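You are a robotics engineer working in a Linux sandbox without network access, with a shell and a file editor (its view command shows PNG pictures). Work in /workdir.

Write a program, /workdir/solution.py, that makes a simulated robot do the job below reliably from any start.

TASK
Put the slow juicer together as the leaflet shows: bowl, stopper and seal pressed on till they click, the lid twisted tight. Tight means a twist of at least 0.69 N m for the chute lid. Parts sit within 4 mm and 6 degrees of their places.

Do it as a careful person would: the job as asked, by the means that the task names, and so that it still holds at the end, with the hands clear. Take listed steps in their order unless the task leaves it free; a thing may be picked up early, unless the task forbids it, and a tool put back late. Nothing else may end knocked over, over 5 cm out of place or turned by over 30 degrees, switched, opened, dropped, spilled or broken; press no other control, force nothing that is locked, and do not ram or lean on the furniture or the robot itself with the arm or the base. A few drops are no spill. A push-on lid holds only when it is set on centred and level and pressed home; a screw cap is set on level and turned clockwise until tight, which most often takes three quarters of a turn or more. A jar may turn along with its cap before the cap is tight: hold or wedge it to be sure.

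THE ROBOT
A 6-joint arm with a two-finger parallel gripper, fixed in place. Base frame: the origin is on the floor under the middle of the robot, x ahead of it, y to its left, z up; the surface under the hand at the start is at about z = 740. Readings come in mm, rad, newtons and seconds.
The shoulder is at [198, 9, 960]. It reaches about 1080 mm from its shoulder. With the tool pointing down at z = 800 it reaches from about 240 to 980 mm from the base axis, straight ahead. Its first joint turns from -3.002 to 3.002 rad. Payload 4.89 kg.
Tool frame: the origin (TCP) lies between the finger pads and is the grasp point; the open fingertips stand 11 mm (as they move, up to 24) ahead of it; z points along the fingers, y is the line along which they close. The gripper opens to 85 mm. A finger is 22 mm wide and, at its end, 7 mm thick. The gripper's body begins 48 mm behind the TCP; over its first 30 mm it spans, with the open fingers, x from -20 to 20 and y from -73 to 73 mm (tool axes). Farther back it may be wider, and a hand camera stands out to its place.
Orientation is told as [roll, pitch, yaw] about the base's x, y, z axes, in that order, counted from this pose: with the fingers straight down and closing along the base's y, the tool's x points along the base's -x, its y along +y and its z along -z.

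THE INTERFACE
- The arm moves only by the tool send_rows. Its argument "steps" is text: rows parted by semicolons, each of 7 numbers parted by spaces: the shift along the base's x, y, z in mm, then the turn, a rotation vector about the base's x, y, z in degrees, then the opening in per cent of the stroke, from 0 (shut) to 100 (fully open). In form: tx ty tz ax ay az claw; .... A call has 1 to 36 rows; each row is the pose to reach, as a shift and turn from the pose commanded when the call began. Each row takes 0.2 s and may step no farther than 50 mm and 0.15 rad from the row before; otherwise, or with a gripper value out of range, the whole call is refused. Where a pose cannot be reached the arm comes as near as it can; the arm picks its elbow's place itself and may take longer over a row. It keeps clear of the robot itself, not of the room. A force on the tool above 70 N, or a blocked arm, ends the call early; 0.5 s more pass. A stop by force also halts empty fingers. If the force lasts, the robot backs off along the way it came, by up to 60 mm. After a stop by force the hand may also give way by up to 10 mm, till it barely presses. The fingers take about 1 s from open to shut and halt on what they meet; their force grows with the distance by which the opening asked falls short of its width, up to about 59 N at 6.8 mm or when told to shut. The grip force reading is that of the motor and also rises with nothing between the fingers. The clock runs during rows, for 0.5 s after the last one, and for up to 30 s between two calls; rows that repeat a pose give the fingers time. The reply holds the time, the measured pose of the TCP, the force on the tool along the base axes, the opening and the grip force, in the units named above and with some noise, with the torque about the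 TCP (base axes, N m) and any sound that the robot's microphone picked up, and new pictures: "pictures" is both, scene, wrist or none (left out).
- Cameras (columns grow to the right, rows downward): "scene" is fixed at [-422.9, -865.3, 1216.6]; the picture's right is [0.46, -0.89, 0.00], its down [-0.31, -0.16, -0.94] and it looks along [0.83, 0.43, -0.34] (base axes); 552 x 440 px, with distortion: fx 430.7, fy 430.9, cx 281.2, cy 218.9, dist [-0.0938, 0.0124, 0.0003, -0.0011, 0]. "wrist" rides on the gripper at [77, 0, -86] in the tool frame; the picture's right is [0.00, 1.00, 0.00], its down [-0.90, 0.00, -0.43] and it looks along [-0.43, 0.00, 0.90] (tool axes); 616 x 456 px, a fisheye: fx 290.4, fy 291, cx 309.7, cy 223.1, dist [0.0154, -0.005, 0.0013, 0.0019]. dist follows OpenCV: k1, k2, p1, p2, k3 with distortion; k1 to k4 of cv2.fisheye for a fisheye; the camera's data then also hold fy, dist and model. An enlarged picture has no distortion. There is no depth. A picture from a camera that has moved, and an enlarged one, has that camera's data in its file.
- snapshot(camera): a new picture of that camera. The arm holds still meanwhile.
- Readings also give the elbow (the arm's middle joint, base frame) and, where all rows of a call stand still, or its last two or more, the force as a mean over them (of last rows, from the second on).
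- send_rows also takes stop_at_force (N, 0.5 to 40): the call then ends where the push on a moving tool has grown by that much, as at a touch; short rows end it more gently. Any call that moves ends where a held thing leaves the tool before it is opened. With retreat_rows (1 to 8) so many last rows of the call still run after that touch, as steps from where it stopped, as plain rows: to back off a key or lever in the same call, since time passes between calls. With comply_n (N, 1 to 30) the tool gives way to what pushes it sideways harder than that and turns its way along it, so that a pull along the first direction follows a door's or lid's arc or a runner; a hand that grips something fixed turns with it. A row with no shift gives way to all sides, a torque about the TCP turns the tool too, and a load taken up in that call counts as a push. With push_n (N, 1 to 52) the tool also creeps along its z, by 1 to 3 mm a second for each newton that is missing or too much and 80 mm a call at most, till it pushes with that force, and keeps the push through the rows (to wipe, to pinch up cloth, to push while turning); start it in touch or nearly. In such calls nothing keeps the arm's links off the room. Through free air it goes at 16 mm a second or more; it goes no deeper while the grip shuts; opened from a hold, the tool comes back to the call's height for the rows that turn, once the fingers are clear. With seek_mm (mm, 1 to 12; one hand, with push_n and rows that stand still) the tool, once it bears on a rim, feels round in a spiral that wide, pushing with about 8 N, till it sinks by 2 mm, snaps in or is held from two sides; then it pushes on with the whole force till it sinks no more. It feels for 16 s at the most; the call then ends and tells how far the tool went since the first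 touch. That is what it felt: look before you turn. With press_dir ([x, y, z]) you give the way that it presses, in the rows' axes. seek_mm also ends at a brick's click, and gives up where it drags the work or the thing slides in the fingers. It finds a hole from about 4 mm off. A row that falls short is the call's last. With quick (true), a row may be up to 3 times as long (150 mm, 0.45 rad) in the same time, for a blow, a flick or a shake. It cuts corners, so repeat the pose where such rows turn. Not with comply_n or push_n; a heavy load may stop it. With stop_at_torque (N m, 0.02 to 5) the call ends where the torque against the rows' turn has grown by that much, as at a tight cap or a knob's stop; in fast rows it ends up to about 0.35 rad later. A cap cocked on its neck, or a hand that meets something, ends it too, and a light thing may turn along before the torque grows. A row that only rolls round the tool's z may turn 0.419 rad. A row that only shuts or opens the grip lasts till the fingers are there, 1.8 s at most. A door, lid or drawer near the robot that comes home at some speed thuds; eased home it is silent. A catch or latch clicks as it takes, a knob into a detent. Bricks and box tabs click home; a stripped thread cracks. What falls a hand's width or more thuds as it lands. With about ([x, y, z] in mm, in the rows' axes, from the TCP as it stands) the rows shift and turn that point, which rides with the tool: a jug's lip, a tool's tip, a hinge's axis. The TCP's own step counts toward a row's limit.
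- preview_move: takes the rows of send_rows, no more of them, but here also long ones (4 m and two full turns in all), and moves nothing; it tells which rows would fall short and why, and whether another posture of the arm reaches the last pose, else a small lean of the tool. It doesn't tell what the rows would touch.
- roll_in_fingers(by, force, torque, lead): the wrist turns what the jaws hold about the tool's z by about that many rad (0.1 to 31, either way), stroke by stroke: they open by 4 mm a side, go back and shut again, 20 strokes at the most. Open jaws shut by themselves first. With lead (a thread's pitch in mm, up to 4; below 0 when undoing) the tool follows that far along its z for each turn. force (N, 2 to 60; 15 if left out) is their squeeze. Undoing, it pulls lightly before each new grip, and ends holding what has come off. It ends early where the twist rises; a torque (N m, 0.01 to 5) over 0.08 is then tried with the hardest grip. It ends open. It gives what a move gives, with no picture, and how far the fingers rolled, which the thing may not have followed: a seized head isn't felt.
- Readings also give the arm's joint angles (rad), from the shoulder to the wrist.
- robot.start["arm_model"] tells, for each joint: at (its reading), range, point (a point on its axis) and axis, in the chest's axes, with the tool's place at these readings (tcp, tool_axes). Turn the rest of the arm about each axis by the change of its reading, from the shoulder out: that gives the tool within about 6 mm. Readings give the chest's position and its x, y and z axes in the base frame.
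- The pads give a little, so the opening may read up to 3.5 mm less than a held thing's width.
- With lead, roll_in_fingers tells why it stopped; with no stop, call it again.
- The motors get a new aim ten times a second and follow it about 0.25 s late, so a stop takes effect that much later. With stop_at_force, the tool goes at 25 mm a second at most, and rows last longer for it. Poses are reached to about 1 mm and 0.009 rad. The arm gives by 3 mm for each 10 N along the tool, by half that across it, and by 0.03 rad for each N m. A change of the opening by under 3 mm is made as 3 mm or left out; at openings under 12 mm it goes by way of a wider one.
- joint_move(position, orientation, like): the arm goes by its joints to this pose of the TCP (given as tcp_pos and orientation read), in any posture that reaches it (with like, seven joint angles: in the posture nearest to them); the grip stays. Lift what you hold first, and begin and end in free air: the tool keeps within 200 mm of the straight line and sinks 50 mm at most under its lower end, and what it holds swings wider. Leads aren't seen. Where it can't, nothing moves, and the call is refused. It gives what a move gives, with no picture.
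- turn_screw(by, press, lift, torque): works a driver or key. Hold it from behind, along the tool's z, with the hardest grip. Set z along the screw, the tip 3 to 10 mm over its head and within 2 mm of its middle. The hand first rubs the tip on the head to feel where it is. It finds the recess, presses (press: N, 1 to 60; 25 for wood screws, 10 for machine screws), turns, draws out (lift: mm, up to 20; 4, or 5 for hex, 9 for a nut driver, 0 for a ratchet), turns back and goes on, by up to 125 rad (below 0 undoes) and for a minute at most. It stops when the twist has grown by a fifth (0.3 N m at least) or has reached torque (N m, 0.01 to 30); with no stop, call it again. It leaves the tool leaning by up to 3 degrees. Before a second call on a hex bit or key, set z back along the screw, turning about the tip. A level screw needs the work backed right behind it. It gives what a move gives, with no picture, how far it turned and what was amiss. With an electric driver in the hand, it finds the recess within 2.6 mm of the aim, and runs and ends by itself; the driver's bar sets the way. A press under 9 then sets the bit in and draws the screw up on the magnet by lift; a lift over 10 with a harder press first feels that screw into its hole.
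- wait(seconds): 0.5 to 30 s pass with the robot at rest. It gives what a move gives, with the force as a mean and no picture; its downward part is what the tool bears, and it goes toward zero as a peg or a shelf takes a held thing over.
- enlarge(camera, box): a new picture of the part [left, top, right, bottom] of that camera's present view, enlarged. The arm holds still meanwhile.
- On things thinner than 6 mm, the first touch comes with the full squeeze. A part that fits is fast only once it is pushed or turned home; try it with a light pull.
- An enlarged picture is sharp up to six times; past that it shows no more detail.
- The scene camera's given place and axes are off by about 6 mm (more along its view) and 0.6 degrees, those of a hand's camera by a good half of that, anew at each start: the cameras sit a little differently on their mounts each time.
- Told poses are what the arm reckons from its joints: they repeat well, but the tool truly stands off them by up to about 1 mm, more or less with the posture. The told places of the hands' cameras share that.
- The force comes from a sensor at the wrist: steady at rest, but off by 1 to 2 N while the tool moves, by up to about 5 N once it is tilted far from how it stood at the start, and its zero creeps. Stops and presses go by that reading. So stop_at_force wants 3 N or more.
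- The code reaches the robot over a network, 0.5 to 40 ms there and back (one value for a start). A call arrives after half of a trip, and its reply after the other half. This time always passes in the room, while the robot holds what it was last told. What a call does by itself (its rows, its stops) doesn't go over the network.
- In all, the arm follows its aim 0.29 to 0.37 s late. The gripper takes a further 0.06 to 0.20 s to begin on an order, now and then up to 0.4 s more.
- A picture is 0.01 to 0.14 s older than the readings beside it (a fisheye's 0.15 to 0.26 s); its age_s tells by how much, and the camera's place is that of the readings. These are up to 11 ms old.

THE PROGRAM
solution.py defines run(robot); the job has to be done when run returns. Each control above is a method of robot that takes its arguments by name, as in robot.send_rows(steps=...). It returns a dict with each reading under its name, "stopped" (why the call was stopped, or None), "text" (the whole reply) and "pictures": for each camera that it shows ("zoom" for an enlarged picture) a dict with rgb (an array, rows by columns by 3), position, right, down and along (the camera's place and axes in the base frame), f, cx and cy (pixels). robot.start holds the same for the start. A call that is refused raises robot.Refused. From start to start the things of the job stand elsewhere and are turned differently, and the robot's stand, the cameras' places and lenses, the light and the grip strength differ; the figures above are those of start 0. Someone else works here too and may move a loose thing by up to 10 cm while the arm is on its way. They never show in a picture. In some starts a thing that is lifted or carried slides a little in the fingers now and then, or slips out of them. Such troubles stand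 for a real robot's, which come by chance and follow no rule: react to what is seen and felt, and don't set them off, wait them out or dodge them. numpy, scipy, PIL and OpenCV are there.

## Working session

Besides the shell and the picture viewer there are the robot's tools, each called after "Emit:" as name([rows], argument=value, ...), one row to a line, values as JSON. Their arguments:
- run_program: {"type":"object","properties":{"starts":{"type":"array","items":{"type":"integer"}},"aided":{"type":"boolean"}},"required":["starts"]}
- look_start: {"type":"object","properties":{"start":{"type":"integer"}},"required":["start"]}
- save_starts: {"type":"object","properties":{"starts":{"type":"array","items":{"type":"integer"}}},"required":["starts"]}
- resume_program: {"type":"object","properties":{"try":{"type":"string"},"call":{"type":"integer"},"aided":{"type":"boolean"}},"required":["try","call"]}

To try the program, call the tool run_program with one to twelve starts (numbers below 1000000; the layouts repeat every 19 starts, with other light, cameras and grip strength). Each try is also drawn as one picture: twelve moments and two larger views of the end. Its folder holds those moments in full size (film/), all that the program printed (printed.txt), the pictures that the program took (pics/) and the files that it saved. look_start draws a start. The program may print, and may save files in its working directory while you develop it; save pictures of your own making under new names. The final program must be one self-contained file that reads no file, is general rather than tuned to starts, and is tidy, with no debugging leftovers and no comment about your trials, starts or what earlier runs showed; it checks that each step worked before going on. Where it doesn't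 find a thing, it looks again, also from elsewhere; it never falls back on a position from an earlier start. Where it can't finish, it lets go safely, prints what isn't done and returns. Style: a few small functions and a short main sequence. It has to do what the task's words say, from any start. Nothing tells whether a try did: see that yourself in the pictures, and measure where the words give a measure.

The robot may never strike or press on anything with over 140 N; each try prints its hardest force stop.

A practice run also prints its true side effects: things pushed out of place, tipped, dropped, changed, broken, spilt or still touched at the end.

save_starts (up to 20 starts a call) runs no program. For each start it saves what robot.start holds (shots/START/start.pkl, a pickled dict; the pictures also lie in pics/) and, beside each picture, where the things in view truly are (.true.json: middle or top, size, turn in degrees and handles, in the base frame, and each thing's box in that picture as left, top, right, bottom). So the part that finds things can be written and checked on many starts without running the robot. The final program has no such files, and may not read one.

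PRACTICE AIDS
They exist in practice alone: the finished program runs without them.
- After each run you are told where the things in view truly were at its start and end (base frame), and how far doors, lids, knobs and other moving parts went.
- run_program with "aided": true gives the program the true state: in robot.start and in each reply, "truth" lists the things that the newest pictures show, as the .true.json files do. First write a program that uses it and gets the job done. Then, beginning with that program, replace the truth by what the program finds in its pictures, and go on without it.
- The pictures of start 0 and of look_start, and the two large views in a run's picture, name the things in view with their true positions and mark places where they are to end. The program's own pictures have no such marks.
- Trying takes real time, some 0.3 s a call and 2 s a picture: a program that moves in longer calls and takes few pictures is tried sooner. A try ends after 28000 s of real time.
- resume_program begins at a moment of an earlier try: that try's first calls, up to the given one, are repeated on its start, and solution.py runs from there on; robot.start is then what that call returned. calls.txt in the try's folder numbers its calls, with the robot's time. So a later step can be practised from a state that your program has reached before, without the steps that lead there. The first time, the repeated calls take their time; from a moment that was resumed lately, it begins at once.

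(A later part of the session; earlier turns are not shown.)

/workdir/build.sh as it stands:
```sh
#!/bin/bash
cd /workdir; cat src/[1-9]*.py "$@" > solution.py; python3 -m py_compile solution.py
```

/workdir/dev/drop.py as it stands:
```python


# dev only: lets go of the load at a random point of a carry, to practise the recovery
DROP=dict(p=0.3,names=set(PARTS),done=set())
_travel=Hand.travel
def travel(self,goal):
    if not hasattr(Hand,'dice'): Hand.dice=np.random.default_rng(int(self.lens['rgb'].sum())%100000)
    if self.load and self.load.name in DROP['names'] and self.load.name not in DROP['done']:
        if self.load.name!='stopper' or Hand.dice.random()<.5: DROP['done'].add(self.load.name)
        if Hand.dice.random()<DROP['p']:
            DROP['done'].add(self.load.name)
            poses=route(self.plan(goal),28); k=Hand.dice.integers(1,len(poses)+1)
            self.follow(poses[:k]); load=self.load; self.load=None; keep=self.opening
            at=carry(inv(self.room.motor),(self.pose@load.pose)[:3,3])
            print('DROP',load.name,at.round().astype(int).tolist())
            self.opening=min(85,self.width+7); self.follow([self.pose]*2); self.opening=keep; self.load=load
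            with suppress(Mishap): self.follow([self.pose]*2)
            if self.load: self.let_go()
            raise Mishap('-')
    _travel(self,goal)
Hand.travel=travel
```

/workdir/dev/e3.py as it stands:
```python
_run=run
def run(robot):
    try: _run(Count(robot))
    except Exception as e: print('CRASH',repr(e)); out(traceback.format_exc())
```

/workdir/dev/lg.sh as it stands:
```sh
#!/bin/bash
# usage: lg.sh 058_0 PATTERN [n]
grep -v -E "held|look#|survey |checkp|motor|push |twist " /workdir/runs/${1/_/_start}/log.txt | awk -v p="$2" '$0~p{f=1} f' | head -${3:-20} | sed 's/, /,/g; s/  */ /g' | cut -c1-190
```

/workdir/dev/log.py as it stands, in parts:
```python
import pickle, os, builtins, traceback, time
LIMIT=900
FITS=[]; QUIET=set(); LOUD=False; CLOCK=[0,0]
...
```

Emit:
run_program(starts=[57,58,59,60,61,62,63,64,65,66,67,68])

```text
start 57: the program ran to its end; ended at 997 s after 476 calls; force stops 0; side effects: none; picture: runs/068_start57/film.png
truly, at the start (base frame, mm): 
truly, at the end (base frame, mm): juice beaker middle [325.0, -580.0, 784.0], turned -4.0 degrees; pulp cup middle [468.0, -438.0, 784.0], turned -164.0 degrees; froth sieve middle [324.0, -580.0, 819.0], turned -157.0 degrees; wiper frame middle [397.0, -509.0, 892.0], turned -137.0 degrees; strainer basket middle [397.0, -509.0, 899.0], turned -134.0 degrees; auger middle [396.0, -509.0, 906.0], turned 45.0 degrees; hopper middle [397.0, -509.0, 1005.0], turned 175.0 degrees; pusher middle [396.0, -510.0, 994.0], turned 26.0 degrees; juicer bowl middle [395.0, -510.0, 881.0], turned -135.0 degrees; spout stopper middle [336.0, -569.0, 881.0], turned -173.0 degrees; chute lid middle [396.0, -509.0, 946.0], turned -10.0 degrees; juicer motor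 middle [396.0, -509.0, 821.0], turned -135.0 degrees
sieve: the sieve is not between the fingers
The juicer is put together.

start 58: the program ran to its end; ended at 949 s after 488 calls; force stops 0; side effects: none; picture: runs/068_start58/film.png
truly, at the start (base frame, mm): 
truly, at the end (base frame, mm): juice beaker middle [466.0, -510.0, 784.0], turned 133.0 degrees; pulp cup middle [608.0, -367.0, 784.0], turned -151.0 degrees; froth sieve middle [467.0, -509.0, 819.0], turned 126.0 degrees; wiper frame middle [537.0, -437.0, 892.0], turned -123.0 degrees; strainer basket middle [538.0, -439.0, 899.0], turned -156.0 degrees; auger middle [538.0, -439.0, 906.0], turned 41.0 degrees; hopper middle [538.0, -438.0, 1005.0], turned 165.0 degrees; pusher middle [537.0, -439.0, 994.0], turned 59.0 degrees; juicer bowl middle [537.0, -439.0, 881.0], turned -135.0 degrees; spout stopper middle [477.0, -498.0, 881.0], turned 155.0 degrees; chute lid middle [537.0, -439.0, 946.0], turned -73.0 degrees; juicer motor middle [537.0, -439.0, 821.0], turned -135.0 degrees
basket: the basket is not between the fingers
The juicer is put together.

start 59: the program ran to its end; ended at 900 s after 444 calls; force stops 0; side effects: none; picture: runs/068_start59/film.png
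truly, at the start (base frame, mm): juice beaker middle [171.0, -641.0, 775.0], turned 93.0 degrees; pulp cup middle [539.0, -252.0, 775.0], turned -158.0 degrees; froth sieve middle [266.0, -562.0, 754.0], turned -54.0 degrees; wiper frame middle [268.0, -738.0, 770.0], turned -13.0 degrees; strainer basket middle [437.0, -795.0, 776.0], turned -38.0 degrees; auger middle [476.0, -358.0, 770.0], turned -97.0 degrees; hopper middle [659.0, -614.0, 762.0], turned 95.0 degrees; pusher middle [580.0, -710.0, 785.0], turned 63.0 degrees; juicer bowl middle [703.0, -339.0, 766.0], turned -59.0 degrees; spout stopper middle [317.0, -442.0, 754.0], turned 47.0 degrees; shaft seal middle [393.0, -411.0, 747.0], turned -3.0 degrees; chute lid middle [891.0, -522.0, 789.0], turned -10.0 degrees; juicer motor middle [502.0, -544.0, 821.0], turned -135.0 degrees
truly, at the end (base frame, mm): juice beaker middle [431.0, -615.0, 784.0], turned -148.0 degrees; pulp cup middle [572.0, -474.0, 784.0], turned 115.0 degrees; froth sieve middle [430.0, -616.0, 819.0], turned -69.0 degrees; wiper frame middle [502.0, -545.0, 892.0], turned 1.0 degrees; strainer basket middle [502.0, -545.0, 899.0], turned -27.0 degrees; auger middle [502.0, -545.0, 906.0], turned -134.0 degrees; hopper middle [503.0, -545.0, 1005.0], turned 38.0 degrees; pusher middle [502.0, -545.0, 994.0], turned -44.0 degrees; juicer bowl middle [501.0, -545.0, 881.0], turned -135.0 degrees; spout stopper middle [442.0, -605.0, 881.0], turned -110.0 degrees; chute lid middle [502.0, -544.0, 946.0], turned -116.0 degrees; juicer motor middle [502.0, -544.0, 821.0], turned -135.0 degrees
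The juicer is put together.

start 60: the program ran to its end; ended at 1020 s after 502 calls; force stops 0; side effects: none; picture: runs/068_start60/film.png
truly, at the start (base frame, mm): juice beaker middle [603.0, -381.0, 775.0], turned -5.0 degrees; pulp cup middle [652.0, 267.0, 775.0], turned 43.0 degrees; froth sieve middle [619.0, -221.0, 754.0], turned -64.0 degrees; wiper frame middle [727.0, -362.0, 770.0], turned -71.0 degrees; strainer basket middle [897.0, -278.0, 776.0], turned 11.0 degrees; auger middle [664.0, 54.0, 770.0], turned 154.0 degrees; hopper middle [947.0, -28.0, 762.0], turned 163.0 degrees; pusher middle [942.0, -172.0, 785.0], turned 78.0 degrees; juicer bowl middle [832.0, 220.0, 766.0], turned 16.0 degrees; spout stopper middle [690.0, -128.0, 754.0], turned 97.0 degrees; shaft seal middle [576.0, 82.0, 747.0], turned -102.0 degrees; chute lid middle [1038.0, 241.0, 789.0], turned 171.0 degrees
truly, at the end (base frame, mm): juice beaker middle [790.0, -130.0, 784.0], turned 120.0 degrees; pulp cup middle [789.0, 70.0, 784.0], turned -64.0 degrees; froth sieve middle [790.0, -131.0, 819.0], turned -94.0 degrees; wiper frame middle [791.0, -30.0, 892.0], turned -44.0 degrees; strainer basket middle [791.0, -29.0, 899.0], turned 29.0 degrees; auger middle [790.0, -29.0, 906.0], turned 90.0 degrees; hopper middle [790.0, -30.0, 1005.0], turned 160.0 degrees; pusher middle [790.0, -30.0, 994.0], turned 31.0 degrees; juicer bowl middle [790.0, -31.0, 881.0], turned -90.0 degrees; spout stopper middle [791.0, -115.0, 881.0], turned 176.0 degrees; chute lid middle [790.0, -30.0, 946.0], turned 52.0 degrees; juicer motor middle [790.0, -30.0, 821.0], turned -90.0 degrees
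auger: the auger has left the fingers
The juicer is put together.

start 61: the program ran to its end; ended at 1177 s after 580 calls; force stops 0; side effects: none; picture: runs/068_start61/film.png
truly, at the start (base frame, mm): juice beaker middle [271.0, -563.0, 775.0], turned -120.0 degrees; pulp cup middle [646.0, -120.0, 775.0], turned -19.0 degrees; froth sieve middle [384.0, -466.0, 754.0], turned -138.0 degrees; wiper frame middle [409.0, -635.0, 770.0], turned -130.0 degrees; strainer basket middle [481.0, -760.0, 776.0], turned -11.0 degrees; auger middle [536.0, -295.0, 770.0], turned -58.0 degrees; hopper middle [704.0, -566.0, 762.0], turned 77.0 degrees; pusher middle [595.0, -656.0, 785.0], turned -159.0 degrees; juicer bowl middle [726.0, -289.0, 766.0], turned 141.0 degrees; spout stopper middle [420.0, -386.0, 754.0], turned 17.0 degrees; shaft seal middle [332.0, -394.0, 747.0], turned -153.0 degrees; chute lid middle [935.0, -543.0, 789.0], turned 78.0 degrees
truly, at the end (base frame, mm): juice beaker middle [502.0, -545.0, 784.0], turned 8.0 degrees; pulp cup middle [644.0, -404.0, 784.0], turned -129.0 degrees; froth sieve middle [501.0, -546.0, 819.0], turned -161.0 degrees; wiper frame middle [574.0, -475.0, 892.0], turned -111.0 degrees; strainer basket middle [574.0, -474.0, 899.0], turned 6.0 degrees; auger middle [573.0, -474.0, 906.0], turned -135.0 degrees; hopper middle [573.0, -475.0, 1005.0], turned 121.0 degrees; pusher middle [573.0, -474.0, 994.0], turned -159.0 degrees; juicer bowl middle [572.0, -475.0, 881.0], turned -135.0 degrees; spout stopper middle [512.0, -534.0, 881.0], turned -93.0 degrees; chute lid middle [573.0, -474.0, 946.0], turned -23.0 degrees; juicer motor middle [573.0, -474.0, 821.0], turned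 -135.0 degrees
beaker: the beaker is not between the fingers
beaker: the beaker has left the fingers
seal: the seal has left the fingers
The juicer is put together.

start 62: the program ran to its end; ended at 1024 s after 485 calls; force stops 0; side effects: none; picture: runs/068_start62/film.png
truly, at the start (base frame, mm): juice beaker middle [276.0, -543.0, 775.0], turned 11.0 degrees; pulp cup middle [630.0, -194.0, 775.0], turned 101.0 degrees; froth sieve middle [322.0, -407.0, 754.0], turned 113.0 degrees; wiper frame middle [346.0, -697.0, 770.0], turned -63.0 degrees; strainer basket middle [503.0, -737.0, 776.0], turned 161.0 degrees; auger middle [553.0, -267.0, 770.0], turned -20.0 degrees; hopper middle [727.0, -509.0, 762.0], turned -111.0 degrees; pusher middle [656.0, -606.0, 785.0], turned -39.0 degrees; juicer bowl middle [775.0, -292.0, 766.0], turned -57.0 degrees; spout stopper middle [415.0, -575.0, 754.0], turned 15.0 degrees; shaft seal middle [480.0, -423.0, 747.0], turned 146.0 degrees; chute lid middle [940.0, -544.0, 789.0], turned 156.0 degrees; filter lid middle [138.0, -944.0, 929.0], turned -135.0 degrees; grit sieve middle [138.0, -944.0, 906.0], turned -135.0 degrees
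truly, at the end (base frame, mm): juice beaker middle [502.0, -545.0, 784.0], turned 116.0 degrees; pulp cup middle [643.0, -403.0, 784.0], turned -2.0 degrees; froth sieve middle [501.0, -546.0, 819.0], turned 85.0 degrees; wiper frame middle [573.0, -474.0, 892.0], turned -46.0 degrees; strainer basket middle [572.0, -474.0, 899.0], turned 174.0 degrees; auger middle [573.0, -474.0, 906.0], turned 46.0 degrees; hopper middle [572.0, -473.0, 1005.0], turned 164.0 degrees; pusher middle [572.0, -474.0, 994.0], turned 171.0 degrees; juicer bowl middle [572.0, -475.0, 881.0], turned -135.0 degrees; spout stopper middle [512.0, -534.0, 881.0], turned 172.0 degrees; chute lid middle [573.0, -474.0, 946.0], turned 13.0 degrees; juicer motor middle [573.0, -474.0, 821.0], turned -135.0 degrees
The juicer is put together.

start 63: the program ran to its end; ended at 1012 s after 490 calls; force stops 0; side effects: none; picture: runs/068_start63/film.png
truly, at the start (base frame, mm): juice beaker middle [227.0, -620.0, 775.0], turned -37.0 degrees; pulp cup middle [637.0, -394.0, 775.0], turned -120.0 degrees; froth sieve middle [300.0, -551.0, 754.0], turned 106.0 degrees; wiper frame middle [267.0, -762.0, 770.0], turned -55.0 degrees; strainer basket middle [354.0, -879.0, 776.0], turned 94.0 degrees; auger middle [441.0, -447.0, 770.0], turned -142.0 degrees; hopper middle [611.0, -659.0, 762.0], turned 56.0 degrees; pusher middle [422.0, -759.0, 785.0], turned -58.0 degrees; juicer bowl middle [716.0, -310.0, 766.0], turned -44.0 degrees; spout stopper middle [359.0, -478.0, 754.0], turned 33.0 degrees; shaft seal middle [517.0, -361.0, 747.0], turned -151.0 degrees; chute lid middle [800.0, -524.0, 789.0], turned 92.0 degrees
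truly, at the end (base frame, mm): juice beaker middle [432.0, -616.0, 784.0], turned 84.0 degrees; pulp cup middle [572.0, -473.0, 784.0], turned 147.0 degrees; froth sieve middle [430.0, -616.0, 819.0], turned 78.0 degrees; wiper frame middle [501.0, -545.0, 892.0], turned -34.0 degrees; strainer basket middle [502.0, -545.0, 899.0], turned 157.0 degrees; auger middle [502.0, -545.0, 906.0], turned -134.0 degrees; hopper middle [502.0, -545.0, 1005.0], turned 88.0 degrees; pusher middle [503.0, -545.0, 994.0], turned -42.0 degrees; juicer bowl middle [501.0, -545.0, 881.0], turned -135.0 degrees; spout stopper middle [442.0, -604.0, 881.0], turned -135.0 degrees; shaft seal middle [502.0, -544.0, 869.0], turned -162.0 degrees; chute lid middle [502.0, -544.0, 946.0], turned -13.0 degrees; juicer motor middle [502.0, -544.0, 821.0], turned -135.0 degrees
beaker: the fingers met something at the beaker
auger: the auger is not where it was
The juicer is put together.

start 64: the program ran to its end; ended at 987 s after 468 calls; force stops 0; side effects: none; picture: runs/068_start64/film.png
truly, at the start (base frame, mm): juice beaker middle [189.0, -607.0, 775.0], turned -160.0 degrees; pulp cup middle [591.0, -215.0, 775.0], turned 65.0 degrees; froth sieve middle [314.0, -519.0, 754.0], turned -129.0 degrees; wiper frame middle [282.0, -732.0, 770.0], turned 3.0 degrees; strainer basket middle [479.0, -783.0, 776.0], turned 154.0 degrees; auger middle [519.0, -357.0, 770.0], turned 3.0 degrees; hopper middle [656.0, -597.0, 762.0], turned -147.0 degrees; pusher middle [561.0, -658.0, 785.0], turned 16.0 degrees; juicer bowl middle [724.0, -367.0, 766.0], turned 127.0 degrees; spout stopper middle [386.0, -450.0, 754.0], turned 37.0 degrees; shaft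 seal middle [444.0, -401.0, 747.0], turned 145.0 degrees; chute lid middle [861.0, -541.0, 789.0], turned -41.0 degrees; filter lid middle [67.0, -1015.0, 929.0], turned -135.0 degrees; grit sieve middle [67.0, -1015.0, 906.0], turned -135.0 degrees; water filter middle [57.0, -1004.0, 826.0], turned -135.0 degrees; spent cartridge middle [-89.0, -1071.0, 783.0], turned -135.0 degrees
truly, at the end (base frame, mm): juice beaker middle [431.0, -616.0, 784.0], turned -40.0 degrees; pulp cup middle [573.0, -474.0, 784.0], turned -43.0 degrees; froth sieve middle [430.0, -617.0, 819.0], turned -161.0 degrees; wiper frame middle [503.0, -545.0, 892.0], turned 18.0 degrees; strainer basket middle [502.0, -545.0, 899.0], turned -175.0 degrees; auger middle [502.0, -545.0, 906.0], turned 45.0 degrees; hopper middle [503.0, -545.0, 1005.0], turned 139.0 degrees; pusher middle [503.0, -545.0, 994.0], turned -104.0 degrees; juicer bowl middle [501.0, -545.0, 881.0], turned -135.0 degrees; spout stopper middle [442.0, -605.0, 881.0], turned -168.0 degrees; chute lid middle [502.0, -545.0, 946.0], turned -147.0 degrees; juicer motor middle [502.0, -545.0, 821.0], turned -135.0 degrees
basket: the fingers met something at the basket
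auger: the auger has left the fingers
The juicer is put together.

start 65: the program ran to its end; ended at 893 s after 451 calls; force stops 0; side effects: none; picture: runs/068_start65/film.png
truly, at the start (base frame, mm): juice beaker middle [194.0, -462.0, 775.0], turned 141.0 degrees; pulp cup middle [649.0, -87.0, 775.0], turned -97.0 degrees; froth sieve middle [339.0, -324.0, 754.0], turned 127.0 degrees; wiper frame middle [357.0, -515.0, 770.0], turned -176.0 degrees; strainer basket middle [470.0, -621.0, 776.0], turned 172.0 degrees; auger middle [434.0, -224.0, 770.0], turned -138.0 degrees; hopper middle [697.0, -437.0, 762.0], turned -32.0 degrees; pusher middle [544.0, -523.0, 785.0], turned -35.0 degrees; juicer bowl middle [757.0, -231.0, 766.0], turned -64.0 degrees; spout stopper middle [381.0, -262.0, 754.0], turned 68.0 degrees; shaft seal middle [523.0, -175.0, 747.0], turned 141.0 degrees; chute lid middle [938.0, -398.0, 789.0], turned -120.0 degrees; juicer motor middle [537.0, -368.0, 821.0], turned -135.0 degrees
truly, at the end (base frame, mm): juice beaker middle [468.0, -440.0, 784.0], turned -96.0 degrees; pulp cup middle [609.0, -296.0, 784.0], turned 145.0 degrees; froth sieve middle [468.0, -440.0, 819.0], turned 83.0 degrees; wiper frame middle [538.0, -367.0, 892.0], turned -159.0 degrees; strainer basket middle [538.0, -368.0, 899.0], turned -172.0 degrees; auger middle [538.0, -367.0, 906.0], turned -135.0 degrees; hopper middle [538.0, -368.0, 1005.0], turned -20.0 degrees; pusher middle [538.0, -368.0, 994.0], turned -80.0 degrees; juicer bowl middle [537.0, -368.0, 881.0], turned -135.0 degrees; spout stopper middle [477.0, -428.0, 881.0], turned -135.0 degrees; chute lid middle [537.0, -368.0, 946.0], turned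 135.0 degrees; juicer motor middle [537.0, -368.0, 821.0], turned -135.0 degrees
The juicer is put together.

start 66: the program ran to its end; ended at 971 s after 489 calls; force stops 0; side effects: none; picture: runs/068_start66/film.png
truly, at the start (base frame, mm): juice beaker middle [19.0, -614.0, 775.0], turned 82.0 degrees; pulp cup middle [419.0, -179.0, 775.0], turned 123.0 degrees; froth sieve middle [93.0, -512.0, 754.0], turned -150.0 degrees; wiper frame middle [192.0, -651.0, 770.0], turned -60.0 degrees; strainer basket middle [268.0, -786.0, 776.0], turned -142.0 degrees; auger middle [311.0, -368.0, 770.0], turned 75.0 degrees; hopper middle [452.0, -580.0, 762.0], turned -94.0 degrees; pusher middle [316.0, -689.0, 785.0], turned 28.0 degrees; juicer bowl middle [573.0, -295.0, 766.0], turned -37.0 degrees; spout stopper middle [172.0, -487.0, 754.0], turned 40.0 degrees; shaft seal middle [324.0, -262.0, 747.0], turned 24.0 degrees; chute lid middle [733.0, -565.0, 789.0], turned 40.0 degrees; juicer motor middle [361.0, -474.0, 821.0], turned -135.0 degrees
truly, at the end (base frame, mm): juice beaker middle [290.0, -545.0, 784.0], turned -132.0 degrees; pulp cup middle [431.0, -403.0, 784.0], turned 30.0 degrees; froth sieve middle [289.0, -546.0, 819.0], turned -151.0 degrees; wiper frame middle [361.0, -474.0, 892.0], turned -45.0 degrees; strainer basket middle [361.0, -474.0, 899.0], turned -127.0 degrees; auger middle [360.0, -474.0, 906.0], turned 45.0 degrees; hopper middle [361.0, -474.0, 1005.0], turned -54.0 degrees; pusher middle [361.0, -474.0, 994.0], turned 28.0 degrees; juicer bowl middle [360.0, -475.0, 881.0], turned -135.0 degrees; spout stopper middle [301.0, -534.0, 881.0], turned -158.0 degrees; chute lid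 middle [361.0, -474.0, 946.0], turned -33.0 degrees; juicer motor middle [361.0, -474.0, 821.0], turned -135.0 degrees
hopper: the hopper has left the fingers
The juicer is put together.

start 67: the program ran to its end; ended at 991 s after 476 calls; force stops 0; side effects: none; picture: runs/068_start67/film.png
truly, at the start (base frame, mm): 
truly, at the end (base frame, mm): juice beaker middle [394.0, -510.0, 784.0], turned 131.0 degrees; pulp cup middle [537.0, -368.0, 784.0], turned -148.0 degrees; froth sieve middle [395.0, -510.0, 819.0], turned -142.0 degrees; wiper frame middle [468.0, -439.0, 892.0], turned -105.0 degrees; strainer basket middle [467.0, -439.0, 899.0], turned -27.0 degrees; auger middle [466.0, -439.0, 906.0], turned 45.0 degrees; hopper middle [467.0, -440.0, 1005.0], turned -35.0 degrees; pusher middle [466.0, -439.0, 994.0], turned 165.0 degrees; juicer bowl middle [466.0, -439.0, 881.0], turned -135.0 degrees; spout stopper middle [407.0, -499.0, 881.0], turned -153.0 degrees; chute lid middle [467.0, -438.0, 946.0], turned 28.0 degrees; juicer motor middle [467.0, -438.0, 821.0], turned -135.0 degrees
basket: the basket is not between the fingers
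The juicer is put together.

start 68: the program ran to its end; ended at 988 s after 466 calls; force stops 0; side effects: none; picture: runs/068_start68/film.png
truly, at the start (base frame, mm): 
truly, at the end (base frame, mm): juice beaker middle [466.0, -439.0, 784.0], turned -21.0 degrees; pulp cup middle [609.0, -297.0, 784.0], turned 120.0 degrees; froth sieve middle [466.0, -440.0, 819.0], turned 142.0 degrees; wiper frame middle [538.0, -369.0, 892.0], turned -122.0 degrees; strainer basket middle [537.0, -369.0, 899.0], turned 152.0 degrees; auger middle [538.0, -368.0, 906.0], turned -135.0 degrees; hopper middle [537.0, -368.0, 1005.0], turned -68.0 degrees; pusher middle [538.0, -369.0, 994.0], turned 169.0 degrees; juicer bowl middle [537.0, -369.0, 881.0], turned -135.0 degrees; spout stopper middle [477.0, -428.0, 881.0], turned -169.0 degrees; chute lid middle [537.0, -368.0, 946.0], turned -26.0 degrees; juicer motor middle [537.0, -368.0, 821.0], turned -135.0 degrees
basket: the basket is not between the fingers
The juicer is put together.
```

```bash
cd /workdir && ls runs/068_start57 | grep -v -E "^fit|^ck_" && for s in 57 58 59 60 61 62 63 64 65 66 67 68; do echo "$s: $(grep -c 'snap' runs/068_start$s/log.txt) snaps, $(grep -c 'pop' runs/068_start$s/log.txt) pops, twist $(grep ' twist ' runs/068_start$s/log.txt | tail -1 | awk '{print $4,$5}')"; done; grep -h "  !" runs/068_start*/log.txt | sed 's/\[[^]]*\]$//' | awk '{$1="";$2="";print}' | sed 's/[0-9.]\+/N/g' | sort | uniq -c | sort -rn | head -20
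```

```text
calls.txt
film
film.png
log.txt
pics
printed.txt
solution.py
57: 3 snaps, 0 pops, twist 98.06 1.07
58: 3 snaps, 0 pops, twist 94.94 1.08
59: 3 snaps, 0 pops, twist 95.06 1.19
60: 3 snaps, 0 pops, twist 117.39 1.21
61: 3 snaps, 0 pops, twist 97.61 1.08
62: 3 snaps, 0 pops, twist 95.5 1.54
63: 3 snaps, 0 pops, twist 100.61 1.04
64: 3 snaps, 0 pops, twist 95.17 1.16
65: 3 snaps, 0 pops, twist 106.94 1.11
66: 3 snaps, 0 pops, twist 97.83 1.24
67: 3 snaps, 0 pops, twist 92.94 1.0
68: 3 snaps, 0 pops, twist 94.06 1.05
     34   ! send_rows {'heard': 'snap'}
     13   ! send_rows stopped in row N: the held thing left the tool
      4   ! send_rows stopped in row N: it sank and bears again, or is held from two sides {'the tool went since the first touch': [N, N, -N]}
      2   ! send_rows stopped in row N: the held thing left the tool {'heard': 'thud'}
      2   ! send_rows stopped in row N: it sank and bears again, or is held from two sides {'the tool went since the first touch': [N, N, -N], 'heard': 'snap'}
      1   ! send_rows stopped in row N: it sank and bears again, or is held from two sides {'the tool went since the first touch': [N, -N, N]}
```

View /workdir/runs/068_start61/film.png

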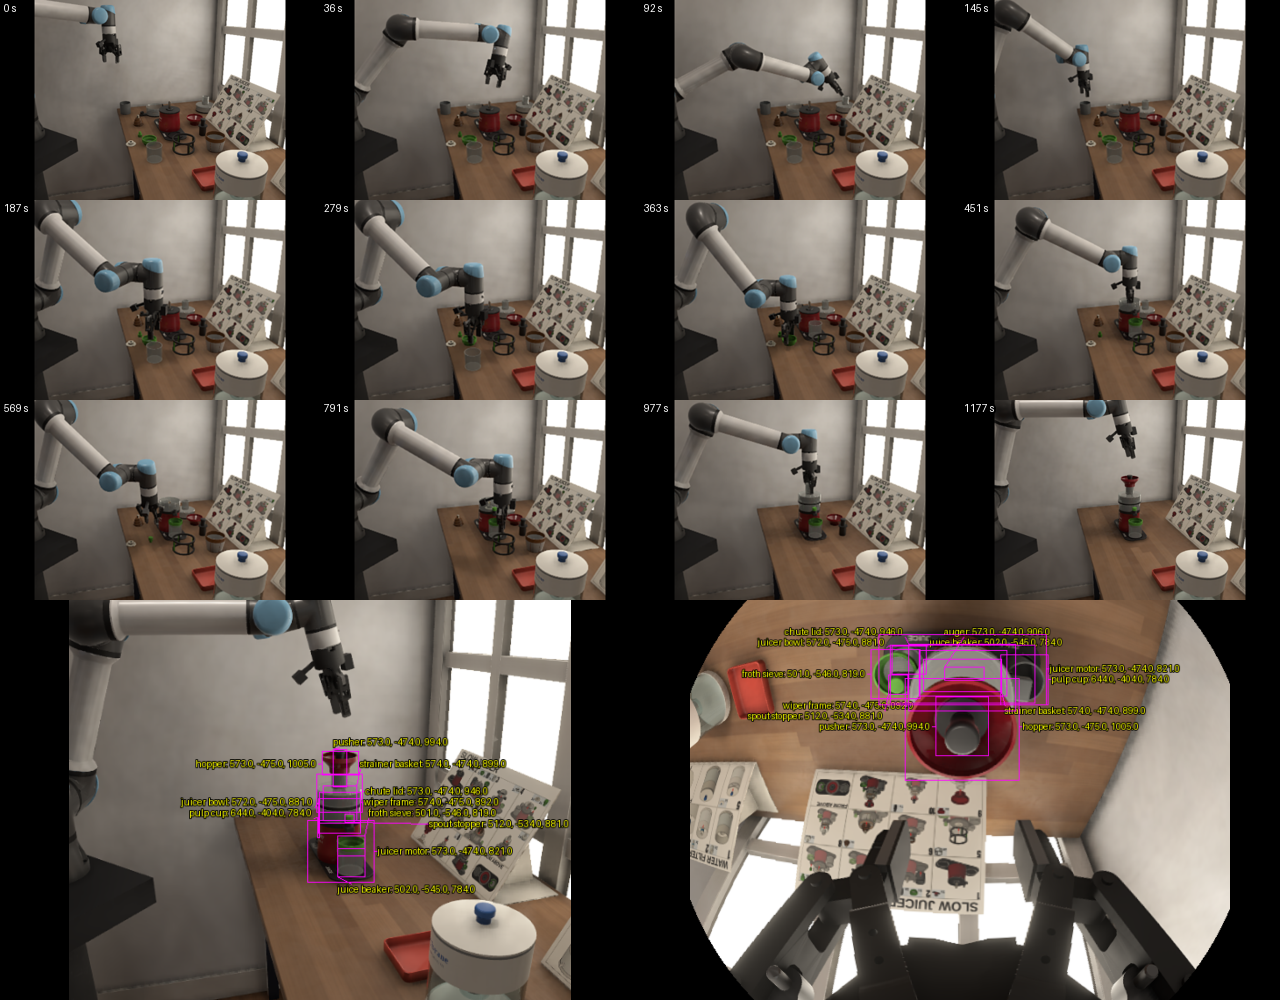

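```bash
cd /workdir && cp -r src src_068 && sed -i 's/^LIMIT=900/LIMIT=1300/' dev/log.py && ./build.sh dev/log.py dev/e3.py dev/drop.py
```

```text
(no output)
```

Emit:
run_program(starts=[1,209,219,220,222,223])

```text
start 1: the program ran to its end; ended at 2530 s after 835 calls; force stops 0; side effects: none; picture: runs/069_start1/film.png
truly, at the start (base frame, mm): 
truly, at the end (base frame, mm): juice beaker middle [467.0, -510.0, 784.0], turned 141.0 degrees; pulp cup middle [607.0, -368.0, 784.0], turned -153.0 degrees; froth sieve middle [466.0, -510.0, 819.0], turned 125.0 degrees; wiper frame middle [537.0, -439.0, 892.0], turned -122.0 degrees; strainer basket middle [537.0, -439.0, 899.0], turned -160.0 degrees; auger middle [537.0, -439.0, 906.0], turned 45.0 degrees; hopper middle [538.0, -438.0, 1005.0], turned 105.0 degrees; pusher middle [538.0, -438.0, 994.0], turned -137.0 degrees; juicer bowl middle [537.0, -439.0, 881.0], turned -135.0 degrees; spout stopper middle [477.0, -498.0, 881.0], turned -68.0 degrees; chute lid middle [537.0, -439.0, 946.0], turned -70.0 degrees; juicer motor middle [537.0, -439.0, 821.0], turned -135.0 degrees
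DROP bowl [-156, -20, 185]
bowl: -
DROP stopper [74, -131, 24]
stopper: -
DROP pusher [22, 33, 325]
pusher: -
pusher: the pusher is not where it was
pusher: the fingers have missed the pusher
pusher: the fingers have missed the pusher
The juicer is put together.

start 209: the program ran to its end; ended at 1439 s after 623 calls; force stops 0; side effects: none; picture: runs/069_start209/film.png
truly, at the start (base frame, mm): 
truly, at the end (base frame, mm): juice beaker middle [325.0, -581.0, 784.0], turned -7.0 degrees; pulp cup middle [466.0, -439.0, 784.0], turned -165.0 degrees; froth sieve middle [324.0, -582.0, 819.0], turned -155.0 degrees; wiper frame middle [396.0, -510.0, 892.0], turned -136.0 degrees; strainer basket middle [396.0, -510.0, 899.0], turned -130.0 degrees; auger middle [396.0, -510.0, 906.0], turned 45.0 degrees; hopper middle [395.0, -509.0, 1005.0], turned -91.0 degrees; pusher middle [396.0, -509.0, 994.0], turned 32.0 degrees; juicer bowl middle [395.0, -510.0, 881.0], turned -135.0 degrees; spout stopper middle [335.0, -569.0, 881.0], turned -158.0 degrees; chute lid middle [396.0, -509.0, 946.0], turned -65.0 degrees; juicer motor middle [396.0, -509.0, 821.0], turned -135.0 degrees
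DROP bowl [-133, 19, 157]
bowl: -
DROP lid [-60, 50, 225]
lid: -
hopper: the hopper is not where it was
DROP hopper [-50, 148, 38]
hopper: -
DROP pusher [2, 2, 345]
pusher: -
The juicer is put together.

start 219: the program ran to its end; ended at 2522 s after 727 calls; force stops 0; side effects: sj pusher on the floor; picture: runs/069_start219/film.png
truly, at the start (base frame, mm): 
truly, at the end (base frame, mm): juice beaker middle [395.0, -510.0, 784.0], turned 132.0 degrees; pulp cup middle [537.0, -368.0, 784.0], turned -161.0 degrees; froth sieve middle [395.0, -511.0, 819.0], turned -141.0 degrees; wiper frame middle [467.0, -439.0, 892.0], turned 80.0 degrees; strainer basket middle [467.0, -439.0, 899.0], turned -30.0 degrees; auger middle [467.0, -439.0, 906.0], turned 46.0 degrees; hopper middle [466.0, -439.0, 1005.0], turned -36.0 degrees; juicer bowl middle [466.0, -439.0, 881.0], turned -135.0 degrees; spout stopper middle [407.0, -499.0, 881.0], turned -161.0 degrees; chute lid middle [467.0, -438.0, 946.0], turned 28.0 degrees; juicer motor middle [467.0, -438.0, 821.0], turned -135.0 degrees
DROP cup [-173, -117, 31]
cup: -
stopper: the stopper has left the fingers
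DROP frame [224, 1, 127]
frame: -
frame: the frame is not between the fingers
DROP lid [-210, 211, 81]
lid: -
DROP pusher [184, -110, 229]
pusher: -
pusher: the fingers have missed the pusher
pusher: the fingers have missed the pusher
CRASH SystemError('dev time limit')

start 220: the program ran to its end; ended at 1096 s after 542 calls; force stops 0; side effects: none; picture: runs/069_start220/film.png
truly, at the start (base frame, mm): 
truly, at the end (base frame, mm): juice beaker middle [466.0, -439.0, 784.0], turned -22.0 degrees; pulp cup middle [609.0, -296.0, 784.0], turned 45.0 degrees; froth sieve middle [466.0, -440.0, 819.0], turned 117.0 degrees; wiper frame middle [538.0, -368.0, 892.0], turned -110.0 degrees; strainer basket middle [538.0, -369.0, 899.0], turned 155.0 degrees; auger middle [538.0, -368.0, 906.0], turned -133.0 degrees; hopper middle [538.0, -368.0, 1005.0], turned -72.0 degrees; pusher middle [537.0, -368.0, 994.0], turned 167.0 degrees; juicer bowl middle [537.0, -369.0, 881.0], turned -135.0 degrees; spout stopper middle [477.0, -428.0, 881.0], turned -115.0 degrees; chute lid middle [537.0, -368.0, 946.0], turned -26.0 degrees; juicer motor middle [537.0, -368.0, 821.0], turned -135.0 degrees
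DROP cup [-160, -43, 31]
cup: -
DROP sieve [-69, -138, 69]
sieve: -
DROP seal [-279, -146, 52]
seal: -
DROP auger [-10, -172, 63]
auger: -
The juicer is put together.

start 222: the program ran to its end; ended at 1752 s after 488 calls; force stops 0; side effects: none; picture: runs/069_start222/film.png
truly, at the start (base frame, mm): 
truly, at the end (base frame, mm): juice beaker middle [536.0, -580.0, 784.0], turned -108.0 degrees; pulp cup middle [679.0, -439.0, 784.0], turned 116.0 degrees; froth sieve middle [536.0, -579.0, 819.0], turned 123.0 degrees; wiper frame middle [609.0, -510.0, 892.0], turned -36.0 degrees; strainer basket middle [283.0, -1007.0, 781.0], turned 172.0 degrees; auger middle [601.0, -359.0, 770.0], turned -89.0 degrees; hopper middle [753.0, -567.0, 762.0], turned -136.0 degrees; pusher middle [686.0, -636.0, 763.0], turned -84.0 degrees; juicer bowl middle [607.0, -510.0, 881.0], turned -135.0 degrees; spout stopper middle [548.0, -569.0, 881.0], turned -128.0 degrees; shaft seal middle [608.0, -509.0, 869.0], turned 166.0 degrees; chute lid middle [898.0, -460.0, 789.0], turned 99.0 degrees; juicer motor middle [608.0, -509.0, 821.0], turned -135.0 degrees; leaflet middle [777.0, -820.0, 873.0], turned -135.0 degrees; scrap tray middle [290.0, -863.0, 752.0], turned -135.0 degrees
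sieve: the sieve is not between the fingers
basket: the basket has left the fingers
DROP basket [74, 38, 205]
basket: -
Stopped, as the basket is not found. Not done: basket, auger, lid, hopper, pusher.

start 223: the program ran to its end; ended at 1601 s after 709 calls; force stops 0; side effects: none; picture: runs/069_start223/film.png
truly, at the start (base frame, mm): 
truly, at the end (base frame, mm): juice beaker middle [396.0, -579.0, 784.0], turned -21.0 degrees; pulp cup middle [538.0, -438.0, 784.0], turned 98.0 degrees; froth sieve middle [396.0, -579.0, 819.0], turned 99.0 degrees; wiper frame middle [466.0, -510.0, 892.0], turned -34.0 degrees; strainer basket middle [467.0, -510.0, 899.0], turned 84.0 degrees; auger middle [467.0, -509.0, 906.0], turned 154.0 degrees; hopper middle [467.0, -510.0, 1005.0], turned -78.0 degrees; pusher middle [468.0, -509.0, 994.0], turned -112.0 degrees; juicer bowl middle [466.0, -510.0, 881.0], turned -135.0 degrees; spout stopper middle [407.0, -569.0, 881.0], turned -177.0 degrees; chute lid middle [467.0, -509.0, 946.0], turned 24.0 degrees; juicer motor middle [467.0, -509.0, 821.0], turned -135.0 degrees
DROP cup [-236, -132, 31]
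cup: -
DROP beaker [102, 0, 44]
beaker: -
DROP sieve [122, -20, 105]
sieve: -
DROP basket [67, 112, 162]
basket: -
DROP lid [-259, 298, 33]
lid: -
hopper: the hopper is not where it was
DROP hopper [-26, 18, 283]
hopper: -
DROP pusher [336, 27, 69]
pusher: -
The juicer is put together.
```

```bash
cd /workdir; dev/lg.sh 069_223 "plan auger" 60
```

```text
 406 875.1 plan auger 1.04 [-0.0,-0.0,-35.03] [-0.0,-0.0,-74.82]
 408 886.3 see auger 0.51 [-1.63,0.31,0.0] 7.93 #109
 412 893.9 see auger 0.47 [-0.48,0.04,0.0] 0.92 #110
 416 898.7 gripped auger 0.42 [-0.97,0.96,0.0] [-0.0,0.0,0.0] 14.0 34.1 #111
 418 900.6 gauge auger 0.42 0.42 0.41 [-0.0,0.0,0.0] [-0.0,-0.0,0.0] 14.0 #112
 420 907.5 gauge auger 0.42 0.42 0.39 [-0.0,0.0,0.0] [-0.0,-0.0,0.0] 14.0 #113
 422 913.1 lowered [-0.39,0.21,20.7] [0.4,0.3,0.9] True
 424 920.3 gauge auger 0.42 0.35 0.41 [1.84,-0.71,-0.55] [0.59,2.18,-1.35] 14.0 #114
 424 920.3 felt [0.29,3.37,14.41] [0.9,-0.1,1.0] [-0.07,0.06,0.0]
 426 923.0 gauge auger 0.41 0.41 0.35 [-0.0,-0.0,0.0] [-0.0,0.0,-0.0] 14.0 #115
 429 930.3 lowered [-0.54,0.79,12.08] [0.1,0.7,-0.3] True
 431 935.1 gauge auger 0.41 0.41 0.29 [0.0,0.0,0.0] [-0.0,0.0,-0.0] 14.0 #116
 431 935.1 felt [-0.26,1.14,0.18] [0.9,0.3,1.4] [-0.07,0.04,-0.02]
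 437 946.6 look auger seat_fits [0.55,0.52,0.28] [-0.15,-0.38,165.48] 1.48 #117
 437 946.6 plan lid 12.98 [-11.28,-11.35,-44.82] [-13.83,-8.04,-59.82]
 439 953.0 see lid 0.62 [-0.86,0.1,0.0] 0.0 #119
 443 959.7 see lid 0.53 [-0.59,0.04,0.0] 0.01 #120
 446 962.9 gripped lid 0.55 [0.06,-0.03,0.0] [0.0,-0.0,-0.0] 43.6 39.8 #121
 448 964.7 gauge lid 0.55 0.55 0.56 [-0.0,0.0,0.0] [-0.0,-0.0,0.0] 43.6 #122
 449 967.0 DROP lid [-259,298,33]
 451 969.8 lid: -
 457 979.8 look lid table_fits [0.64,0.64,0.61] [-264.92,306.41,48.5] 0.0 #123
 457 979.8 plan lid 13.0 [-11.43,-11.2,-45.59] [-13.83,-8.04,-59.82]
 459 995.6 see lid 0.65 [-0.19,-0.18,0.0] 0.01 #125
 463 1002.3 see lid 0.51 [-0.66,0.39,0.0] 0.0 #126
 466 1005.4 gripped lid 0.52 [0.08,-0.69,0.0] [-0.0,0.0,0.0] 43.6 39.6 #127
 468 1007.3 gauge lid 0.52 0.52 0.54 [0.0,-0.0,-0.0] [0.0,-0.0,0.0] 43.6 #128
 470 1014.8 gauge lid 0.52 0.52 0.54 [-0.0,-0.0,0.0] [0.0,0.0,0.0] 43.6 #129
 473 1021.0 lowered [0.64,-0.52,4.57] [0.9,0.9,-0.3] False
 479 1031.8 look lid seat_fits [0.64,0.64,0.5] [0.18,0.19,208.78] 0.22 #130
 516 1095.9 look lid seat_fits [0.65,0.53,0.47] [0.07,0.3,206.01] 0.17 #132
 516 1095.9 plan hopper 7.68 [-0.0,0.0,-134.83] [-0.0,-0.0,-59.82]
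 518 1107.0 see hopper 0.05 [-8.31,15.61,0.0] 0.01 #134
 518 1107.0 hopper: the hopper is not where it was
 524 1121.8 look hopper table_fits [0.96,0.96,0.92] [-102.1,142.43,22.0] 0.0 #135
 524 1121.8 plan hopper 10.87 [2.07,7.73,-195.0] [-6.92,-4.02,-59.82]
 527 1138.9 see hopper 0.89 [0.86,-0.07,0.0] 0.0 #137
 532 1146.7 see hopper 0.83 [0.06,0.13,0.0] 1.98 #138
 537 1152.2 gripped hopper 0.85 [-0.2,0.23,0.0] [0.17,0.01,0.36] 3.6 47.3 #139
 539 1154.0 gauge hopper 0.85 0.85 0.83 [0.0,-0.0,0.0] [-0.0,0.0,-0.0] 3.6 #140
 540 1164.3 DROP hopper [-26,18,283]
 541 1165.6 ! send_rows {'heard': 'thud'} [539.4,-511.8,1084.6]
 542 1166.8 hopper: -
 548 1179.9 look hopper tumbled_fits [0.1,0.1,0.1] [-0.51,4.09,220.86] 159.31 #141
 550 1216.4 wide hopper 0.13 [-83.28,-5.12,33.51] #143
 550 1216.4 wide hopper 0.13 [-100.9,-9.52,33.51] #144
 552 1225.3 wide hopper 0.2 [442.79,-60.91,33.51] #145
 552 1225.3 wide hopper 0.18 [435.94,-54.41,33.51] #146
 554 1231.7 wide hopper 0.23 [389.52,26.93,33.51] #147
 554 1231.7 wide hopper 0.21 [441.09,50.34,22.0] #148
 556 1238.5 wide hopper 0.12 [138.22,206.88,33.51] #149
 556 1238.5 wide hopper 0.11 [164.85,203.55,33.51] #150
 558 1245.4 wide hopper 0.83 [-295.95,106.56,33.51] #151
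 563 1262.0 look hopper table_fits [0.89,0.89,0.89] [-296.52,106.12,33.51] 60.05 #152
 563 1262.0 turning hopper 14.94 [46.5,3,44.1,8] [29.28,-9.45,-90.78] [-19.3,-23.0,-40.0] 60.05 0.0 [-65.55,13.66,-11.51]
 565 1278.2 see hopper 0.69 [-0.46,-0.03,0.0] 0.04 #154
 570 1286.0 see hopper 0.68 [-0.01,1.01,0.0] 0.23 #155
 574 1290.3 gripped hopper 0.83 [1.78,0.28,0.0] [-0.18,0.07,-0.58] 4.4 48.7 #156
 576 1292.1 gauge hopper 0.83 0.27 0.76 [-1.57,1.31,3.1] [-2.57,-1.14,0.43] 4.4 #157
 578 1298.3 gauge hopper 0.76 0.76 0.8 [0.0,-0.0,-0.0] [-0.0,0.0,-0.0] 4.4 #158
```

```bash
cd /workdir && dev/lg.sh 069_219 "DROP pusher" 40; echo; dev/lg.sh 069_1 "DROP pusher" 50
```

```text
 521 1124.8 DROP pusher [184,-110,229]
 522 1126.0 ! send_rows {'heard': 'thud'} [258.8,-490.9,1067.3]
 523 1127.5 pusher: -
 524 1130.6 ! send_rows {'heard': 'thud'} [259.3,-491.4,1111.7]
 529 1149.6 look pusher tumbled_fits [0.14,0.12,0.11] [174.58,-42.36,43.75] 0.0 #142
 531 1185.1 wide pusher 0.11 [96.41,29.31,22.5] #144
 531 1185.1 wide pusher 0.08 [103.49,0.49,43.75] #145
 533 1190.3 wide pusher 0.13 [252.84,-331.6,22.5] #146
 533 1190.3 wide pusher 0.11 [252.5,-340.67,22.5] #147
 535 1196.3 wide pusher 0.2 [94.21,71.44,22.5] #148
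 535 1196.3 wide pusher 0.19 [90.41,71.22,22.5] #149
 537 1203.1 wide pusher 0.16 [-96.99,16.75,43.75] #150
 537 1203.1 wide pusher 0.14 [-92.02,19.9,43.75] #151
 539 1209.5 wide pusher 0.13 [-81.71,71.26,22.5] #152
 539 1209.5 wide pusher 0.13 [-89.29,70.53,22.5] #153
 541 1217.4 wide pusher 0.14 [-237.58,-331.47,22.5] #154
 541 1217.4 wide pusher 0.11 [-236.96,-315.66,22.5] #155
 543 1224.1 wide pusher 0.17 [101.74,-21.45,43.75] #156
 543 1224.1 wide pusher 0.16 [-97.64,-21.07,43.75] #157
 547 1235.4 look pusher tumbled_fits [0.21,0.2,0.19] [8.41,19.38,214.66] 154.11 #158
 551 1276.7 look pusher tumbled_fits [0.22,0.21,0.21] [101.85,42.0,46.79] 158.65 #160
 556 1329.3 look pusher tumbled_fits [0.18,0.18,0.18] [89.76,47.54,54.77] 161.26 #162
 560 1366.2 look pusher tumbled_fits [0.24,0.22,0.2] [113.08,-22.12,43.75] 180.0 #164
 564 1405.4 look pusher tumbled_fits [0.44,0.36,0.35] [-98.67,13.97,65.45] 128.53 #166
 568 1443.7 look hopper seat_fits [0.9,0.9,0.44] [0.6,0.48,264.86] 0.56 #168
 568 1443.7 turning pusher 49.64 [83,27.6,0,8] [-12.9,46.08,-27.06] [13.29,2.34,100.0] 128.53 83.55 [40.62,159.29,-42.95]
 570 1478.7 see pusher 0.18 [-2.27,-2.58,0.0] 3.09 #170
 575 1486.5 see pusher 0.15 [-1.69,-1.82,0.0] 0.02 #171
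 579 1490.5 gripped pusher 0.18 [0.23,0.16,0.0] [0.0,-0.0,-0.0] 19.3 0.0 #172
 580 1492.6 pusher: the fingers have missed the pusher
 586 1507.2 look pusher tumbled_fits [0.3,0.28,0.28] [-95.84,-10.91,47.47] 153.08 #173
 590 1544.2 look pusher tumbled_fits [0.39,0.36,0.35] [-111.13,-15.27,43.75] 180.0 #175
 592 1578.3 wide pusher 0.15 [-90.95,-68.69,22.5] #177
 592 1578.3 wide pusher 0.12 [-119.38,-8.21,43.75] #178
 594 1585.7 wide pusher 0.13 [251.85,-330.46,22.5] #179
 594 1585.7 wide pusher 0.1 [249.65,-316.82,22.5] #180
 596 1591.6 wide pusher 0.23 [91.16,71.62,22.5] #181
 596 1591.6 wide pusher 0.18 [94.26,71.33,22.5] #182
 598 1598.4 wide pusher 0.16 [-97.55,16.78,43.75] #183
 598 1598.4 wide pusher 0.13 [-95.0,19.67,43.75] #184

 535 1189.1 DROP pusher [22,33,325]
 536 1190.4 ! send_rows {'heard': 'thud,thud'} [545.1,-477.0,1163.5]
 537 1191.8 pusher: -
 543 1202.8 look pusher tumbled_fits [0.21,0.13,0.13] [1.79,2.29,215.44] 168.56 #140
 545 1237.7 wide pusher 0.24 [120.4,111.84,43.75] #142
 545 1237.7 wide pusher 0.2 [116.94,109.25,43.75] #143
 547 1248.3 wide pusher 0.09 [85.63,-75.67,22.5] #144
 547 1248.3 wide pusher 0.09 [181.58,-232.25,22.5] #145
 549 1255.6 wide pusher 0.28 [119.04,110.81,43.75] #146
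 549 1255.6 wide pusher 0.28 [120.77,111.56,43.75] #147
 551 1264.0 wide pusher 0.26 [109.82,107.43,43.75] #148
 551 1264.0 wide pusher 0.25 [107.51,106.88,43.75] #149
 553 1270.4 wide pusher 0.1 [-120.53,67.88,22.5] #150
 553 1270.4 wide pusher 0.1 [-91.05,68.31,22.5] #151
 555 1276.8 wide pusher 0.11 [-122.75,-231.5,22.5] #152
 555 1276.8 wide pusher 0.1 [-126.22,-231.51,22.5] #153
 557 1283.3 wide pusher 0.18 [-99.81,-25.13,43.75] #154
 557 1283.3 wide pusher 0.17 [100.57,-21.39,43.75] #155
 561 1294.5 look pusher tumbled_fits [0.17,0.17,0.16] [4.27,21.62,238.34] 74.34 #156
 565 1334.0 look pusher tumbled_fits [0.15,0.14,0.13] [100.83,77.86,22.5] 83.55 #158
 569 1371.3 look pusher tumbled_fits [0.15,0.14,0.13] [99.67,78.05,22.5] 83.55 #160
 573 1408.7 look pusher tumbled_fits [0.16,0.14,0.14] [82.6,44.3,43.75] 180.0 #162
 577 1446.0 look pusher tumbled_fits [0.17,0.14,0.14] [79.68,44.38,43.75] 180.0 #164
 581 1481.6 look pusher tumbled_fits [0.17,0.14,0.13] [99.35,78.17,22.5] 83.55 #166
 585 1516.6 look pusher tumbled_fits [0.16,0.14,0.13] [100.47,77.38,22.5] 83.55 #168
 589 1554.0 look pusher tumbled_fits [0.13,0.13,0.08] [43.41,-1.02,170.28] 59.62 #170
 593 1587.7 look pusher tumbled_fits [0.23,0.18,0.16] [104.23,-3.57,31.65] 100.74 #172
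 598 1633.2 look pusher tumbled_fits [0.34,0.33,0.32] [-81.74,0.68,49.37] 144.3 #174
 602 1666.2 look pusher tumbled_fits [0.29,0.27,0.24] [-123.54,4.16,43.75] 180.0 #176
 606 1703.1 look pusher tumbled_fits [0.26,0.26,0.24] [-94.57,-62.9,93.93] 173.28 #178
 610 1741.9 look pusher tumbled_fits [0.17,0.16,0.13] [-92.88,68.83,22.5] 83.55 #180
 614 1781.0 look pusher tumbled_fits [0.42,0.38,0.32] [-90.6,-17.9,43.75] 180.0 #182
 618 1818.0 look hopper tumbled_fits [0.11,0.11,0.1] [46.07,-1.82,223.49] 113.23 #184
 620 1847.5 wide hopper 0.17 [158.14,88.75,22.0] #186
 620 1847.5 wide hopper 0.15 [156.84,92.81,22.0] #187
 622 1854.5 wide hopper 0.17 [449.21,-61.32,33.51] #188
 622 1854.5 wide hopper 0.16 [442.77,-52.85,33.51] #189
 624 1861.6 wide hopper 0.91 [114.18,109.23,22.0] #190
 628 1873.7 look hopper table_fits [0.85,0.84,0.83] [113.39,109.81,22.0] 180.0 #191
 628 1873.7 turning hopper 1.09 [7,52,0,8] [41.98,-27.17,-122.92] [-43.3,-25.0,-60.0] 180.0 80.0 [-146.04,-61.2,20.85]
 630 1889.2 see hopper 0.76 [-0.51,-0.45,0.0] 0.0 #193
 633 1894.8 see hopper 0.68 [0.04,-0.03,0.0] 0.02 #194
 636 1897.8 gripped hopper 0.66 [0.88,1.24,0.0] [0.0,-0.0,0.0] 51.9 47.3 #195
 638 1899.6 gauge hopper 0.66 0.7 0.69 [-0.27,-0.28,-0.16] [-0.33,0.47,-0.21] 51.9 #196
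 640 1907.8 gauge hopper 0.7 0.7 0.62 [0.0,0.0,0.0] [-0.0,-0.0,-0.0] 51.9 #197
 642 1911.1 lowered [-0.41,1.53,-0.18] [0.8,-0.8,0.6] True
 648 1923.1 look hopper table_fits [0.74,0.74,0.74] [265.72,49.06,31.85] 60.43 #198
 648 1923.1 turning hopper 15.72 [46.5,3,44.1,8] [19.09,9.25,-64.13] [-38.62,-6.81,-80.0] 60.43 0.0 [4.71,3.37,-9.85]
 650 1949.4 see hopper 0.85 [0.04,0.11,0.0] 0.24 #200
 653 1955.0 see hopper 0.82 [0.3,0.07,0.0] 0.16 #201
```

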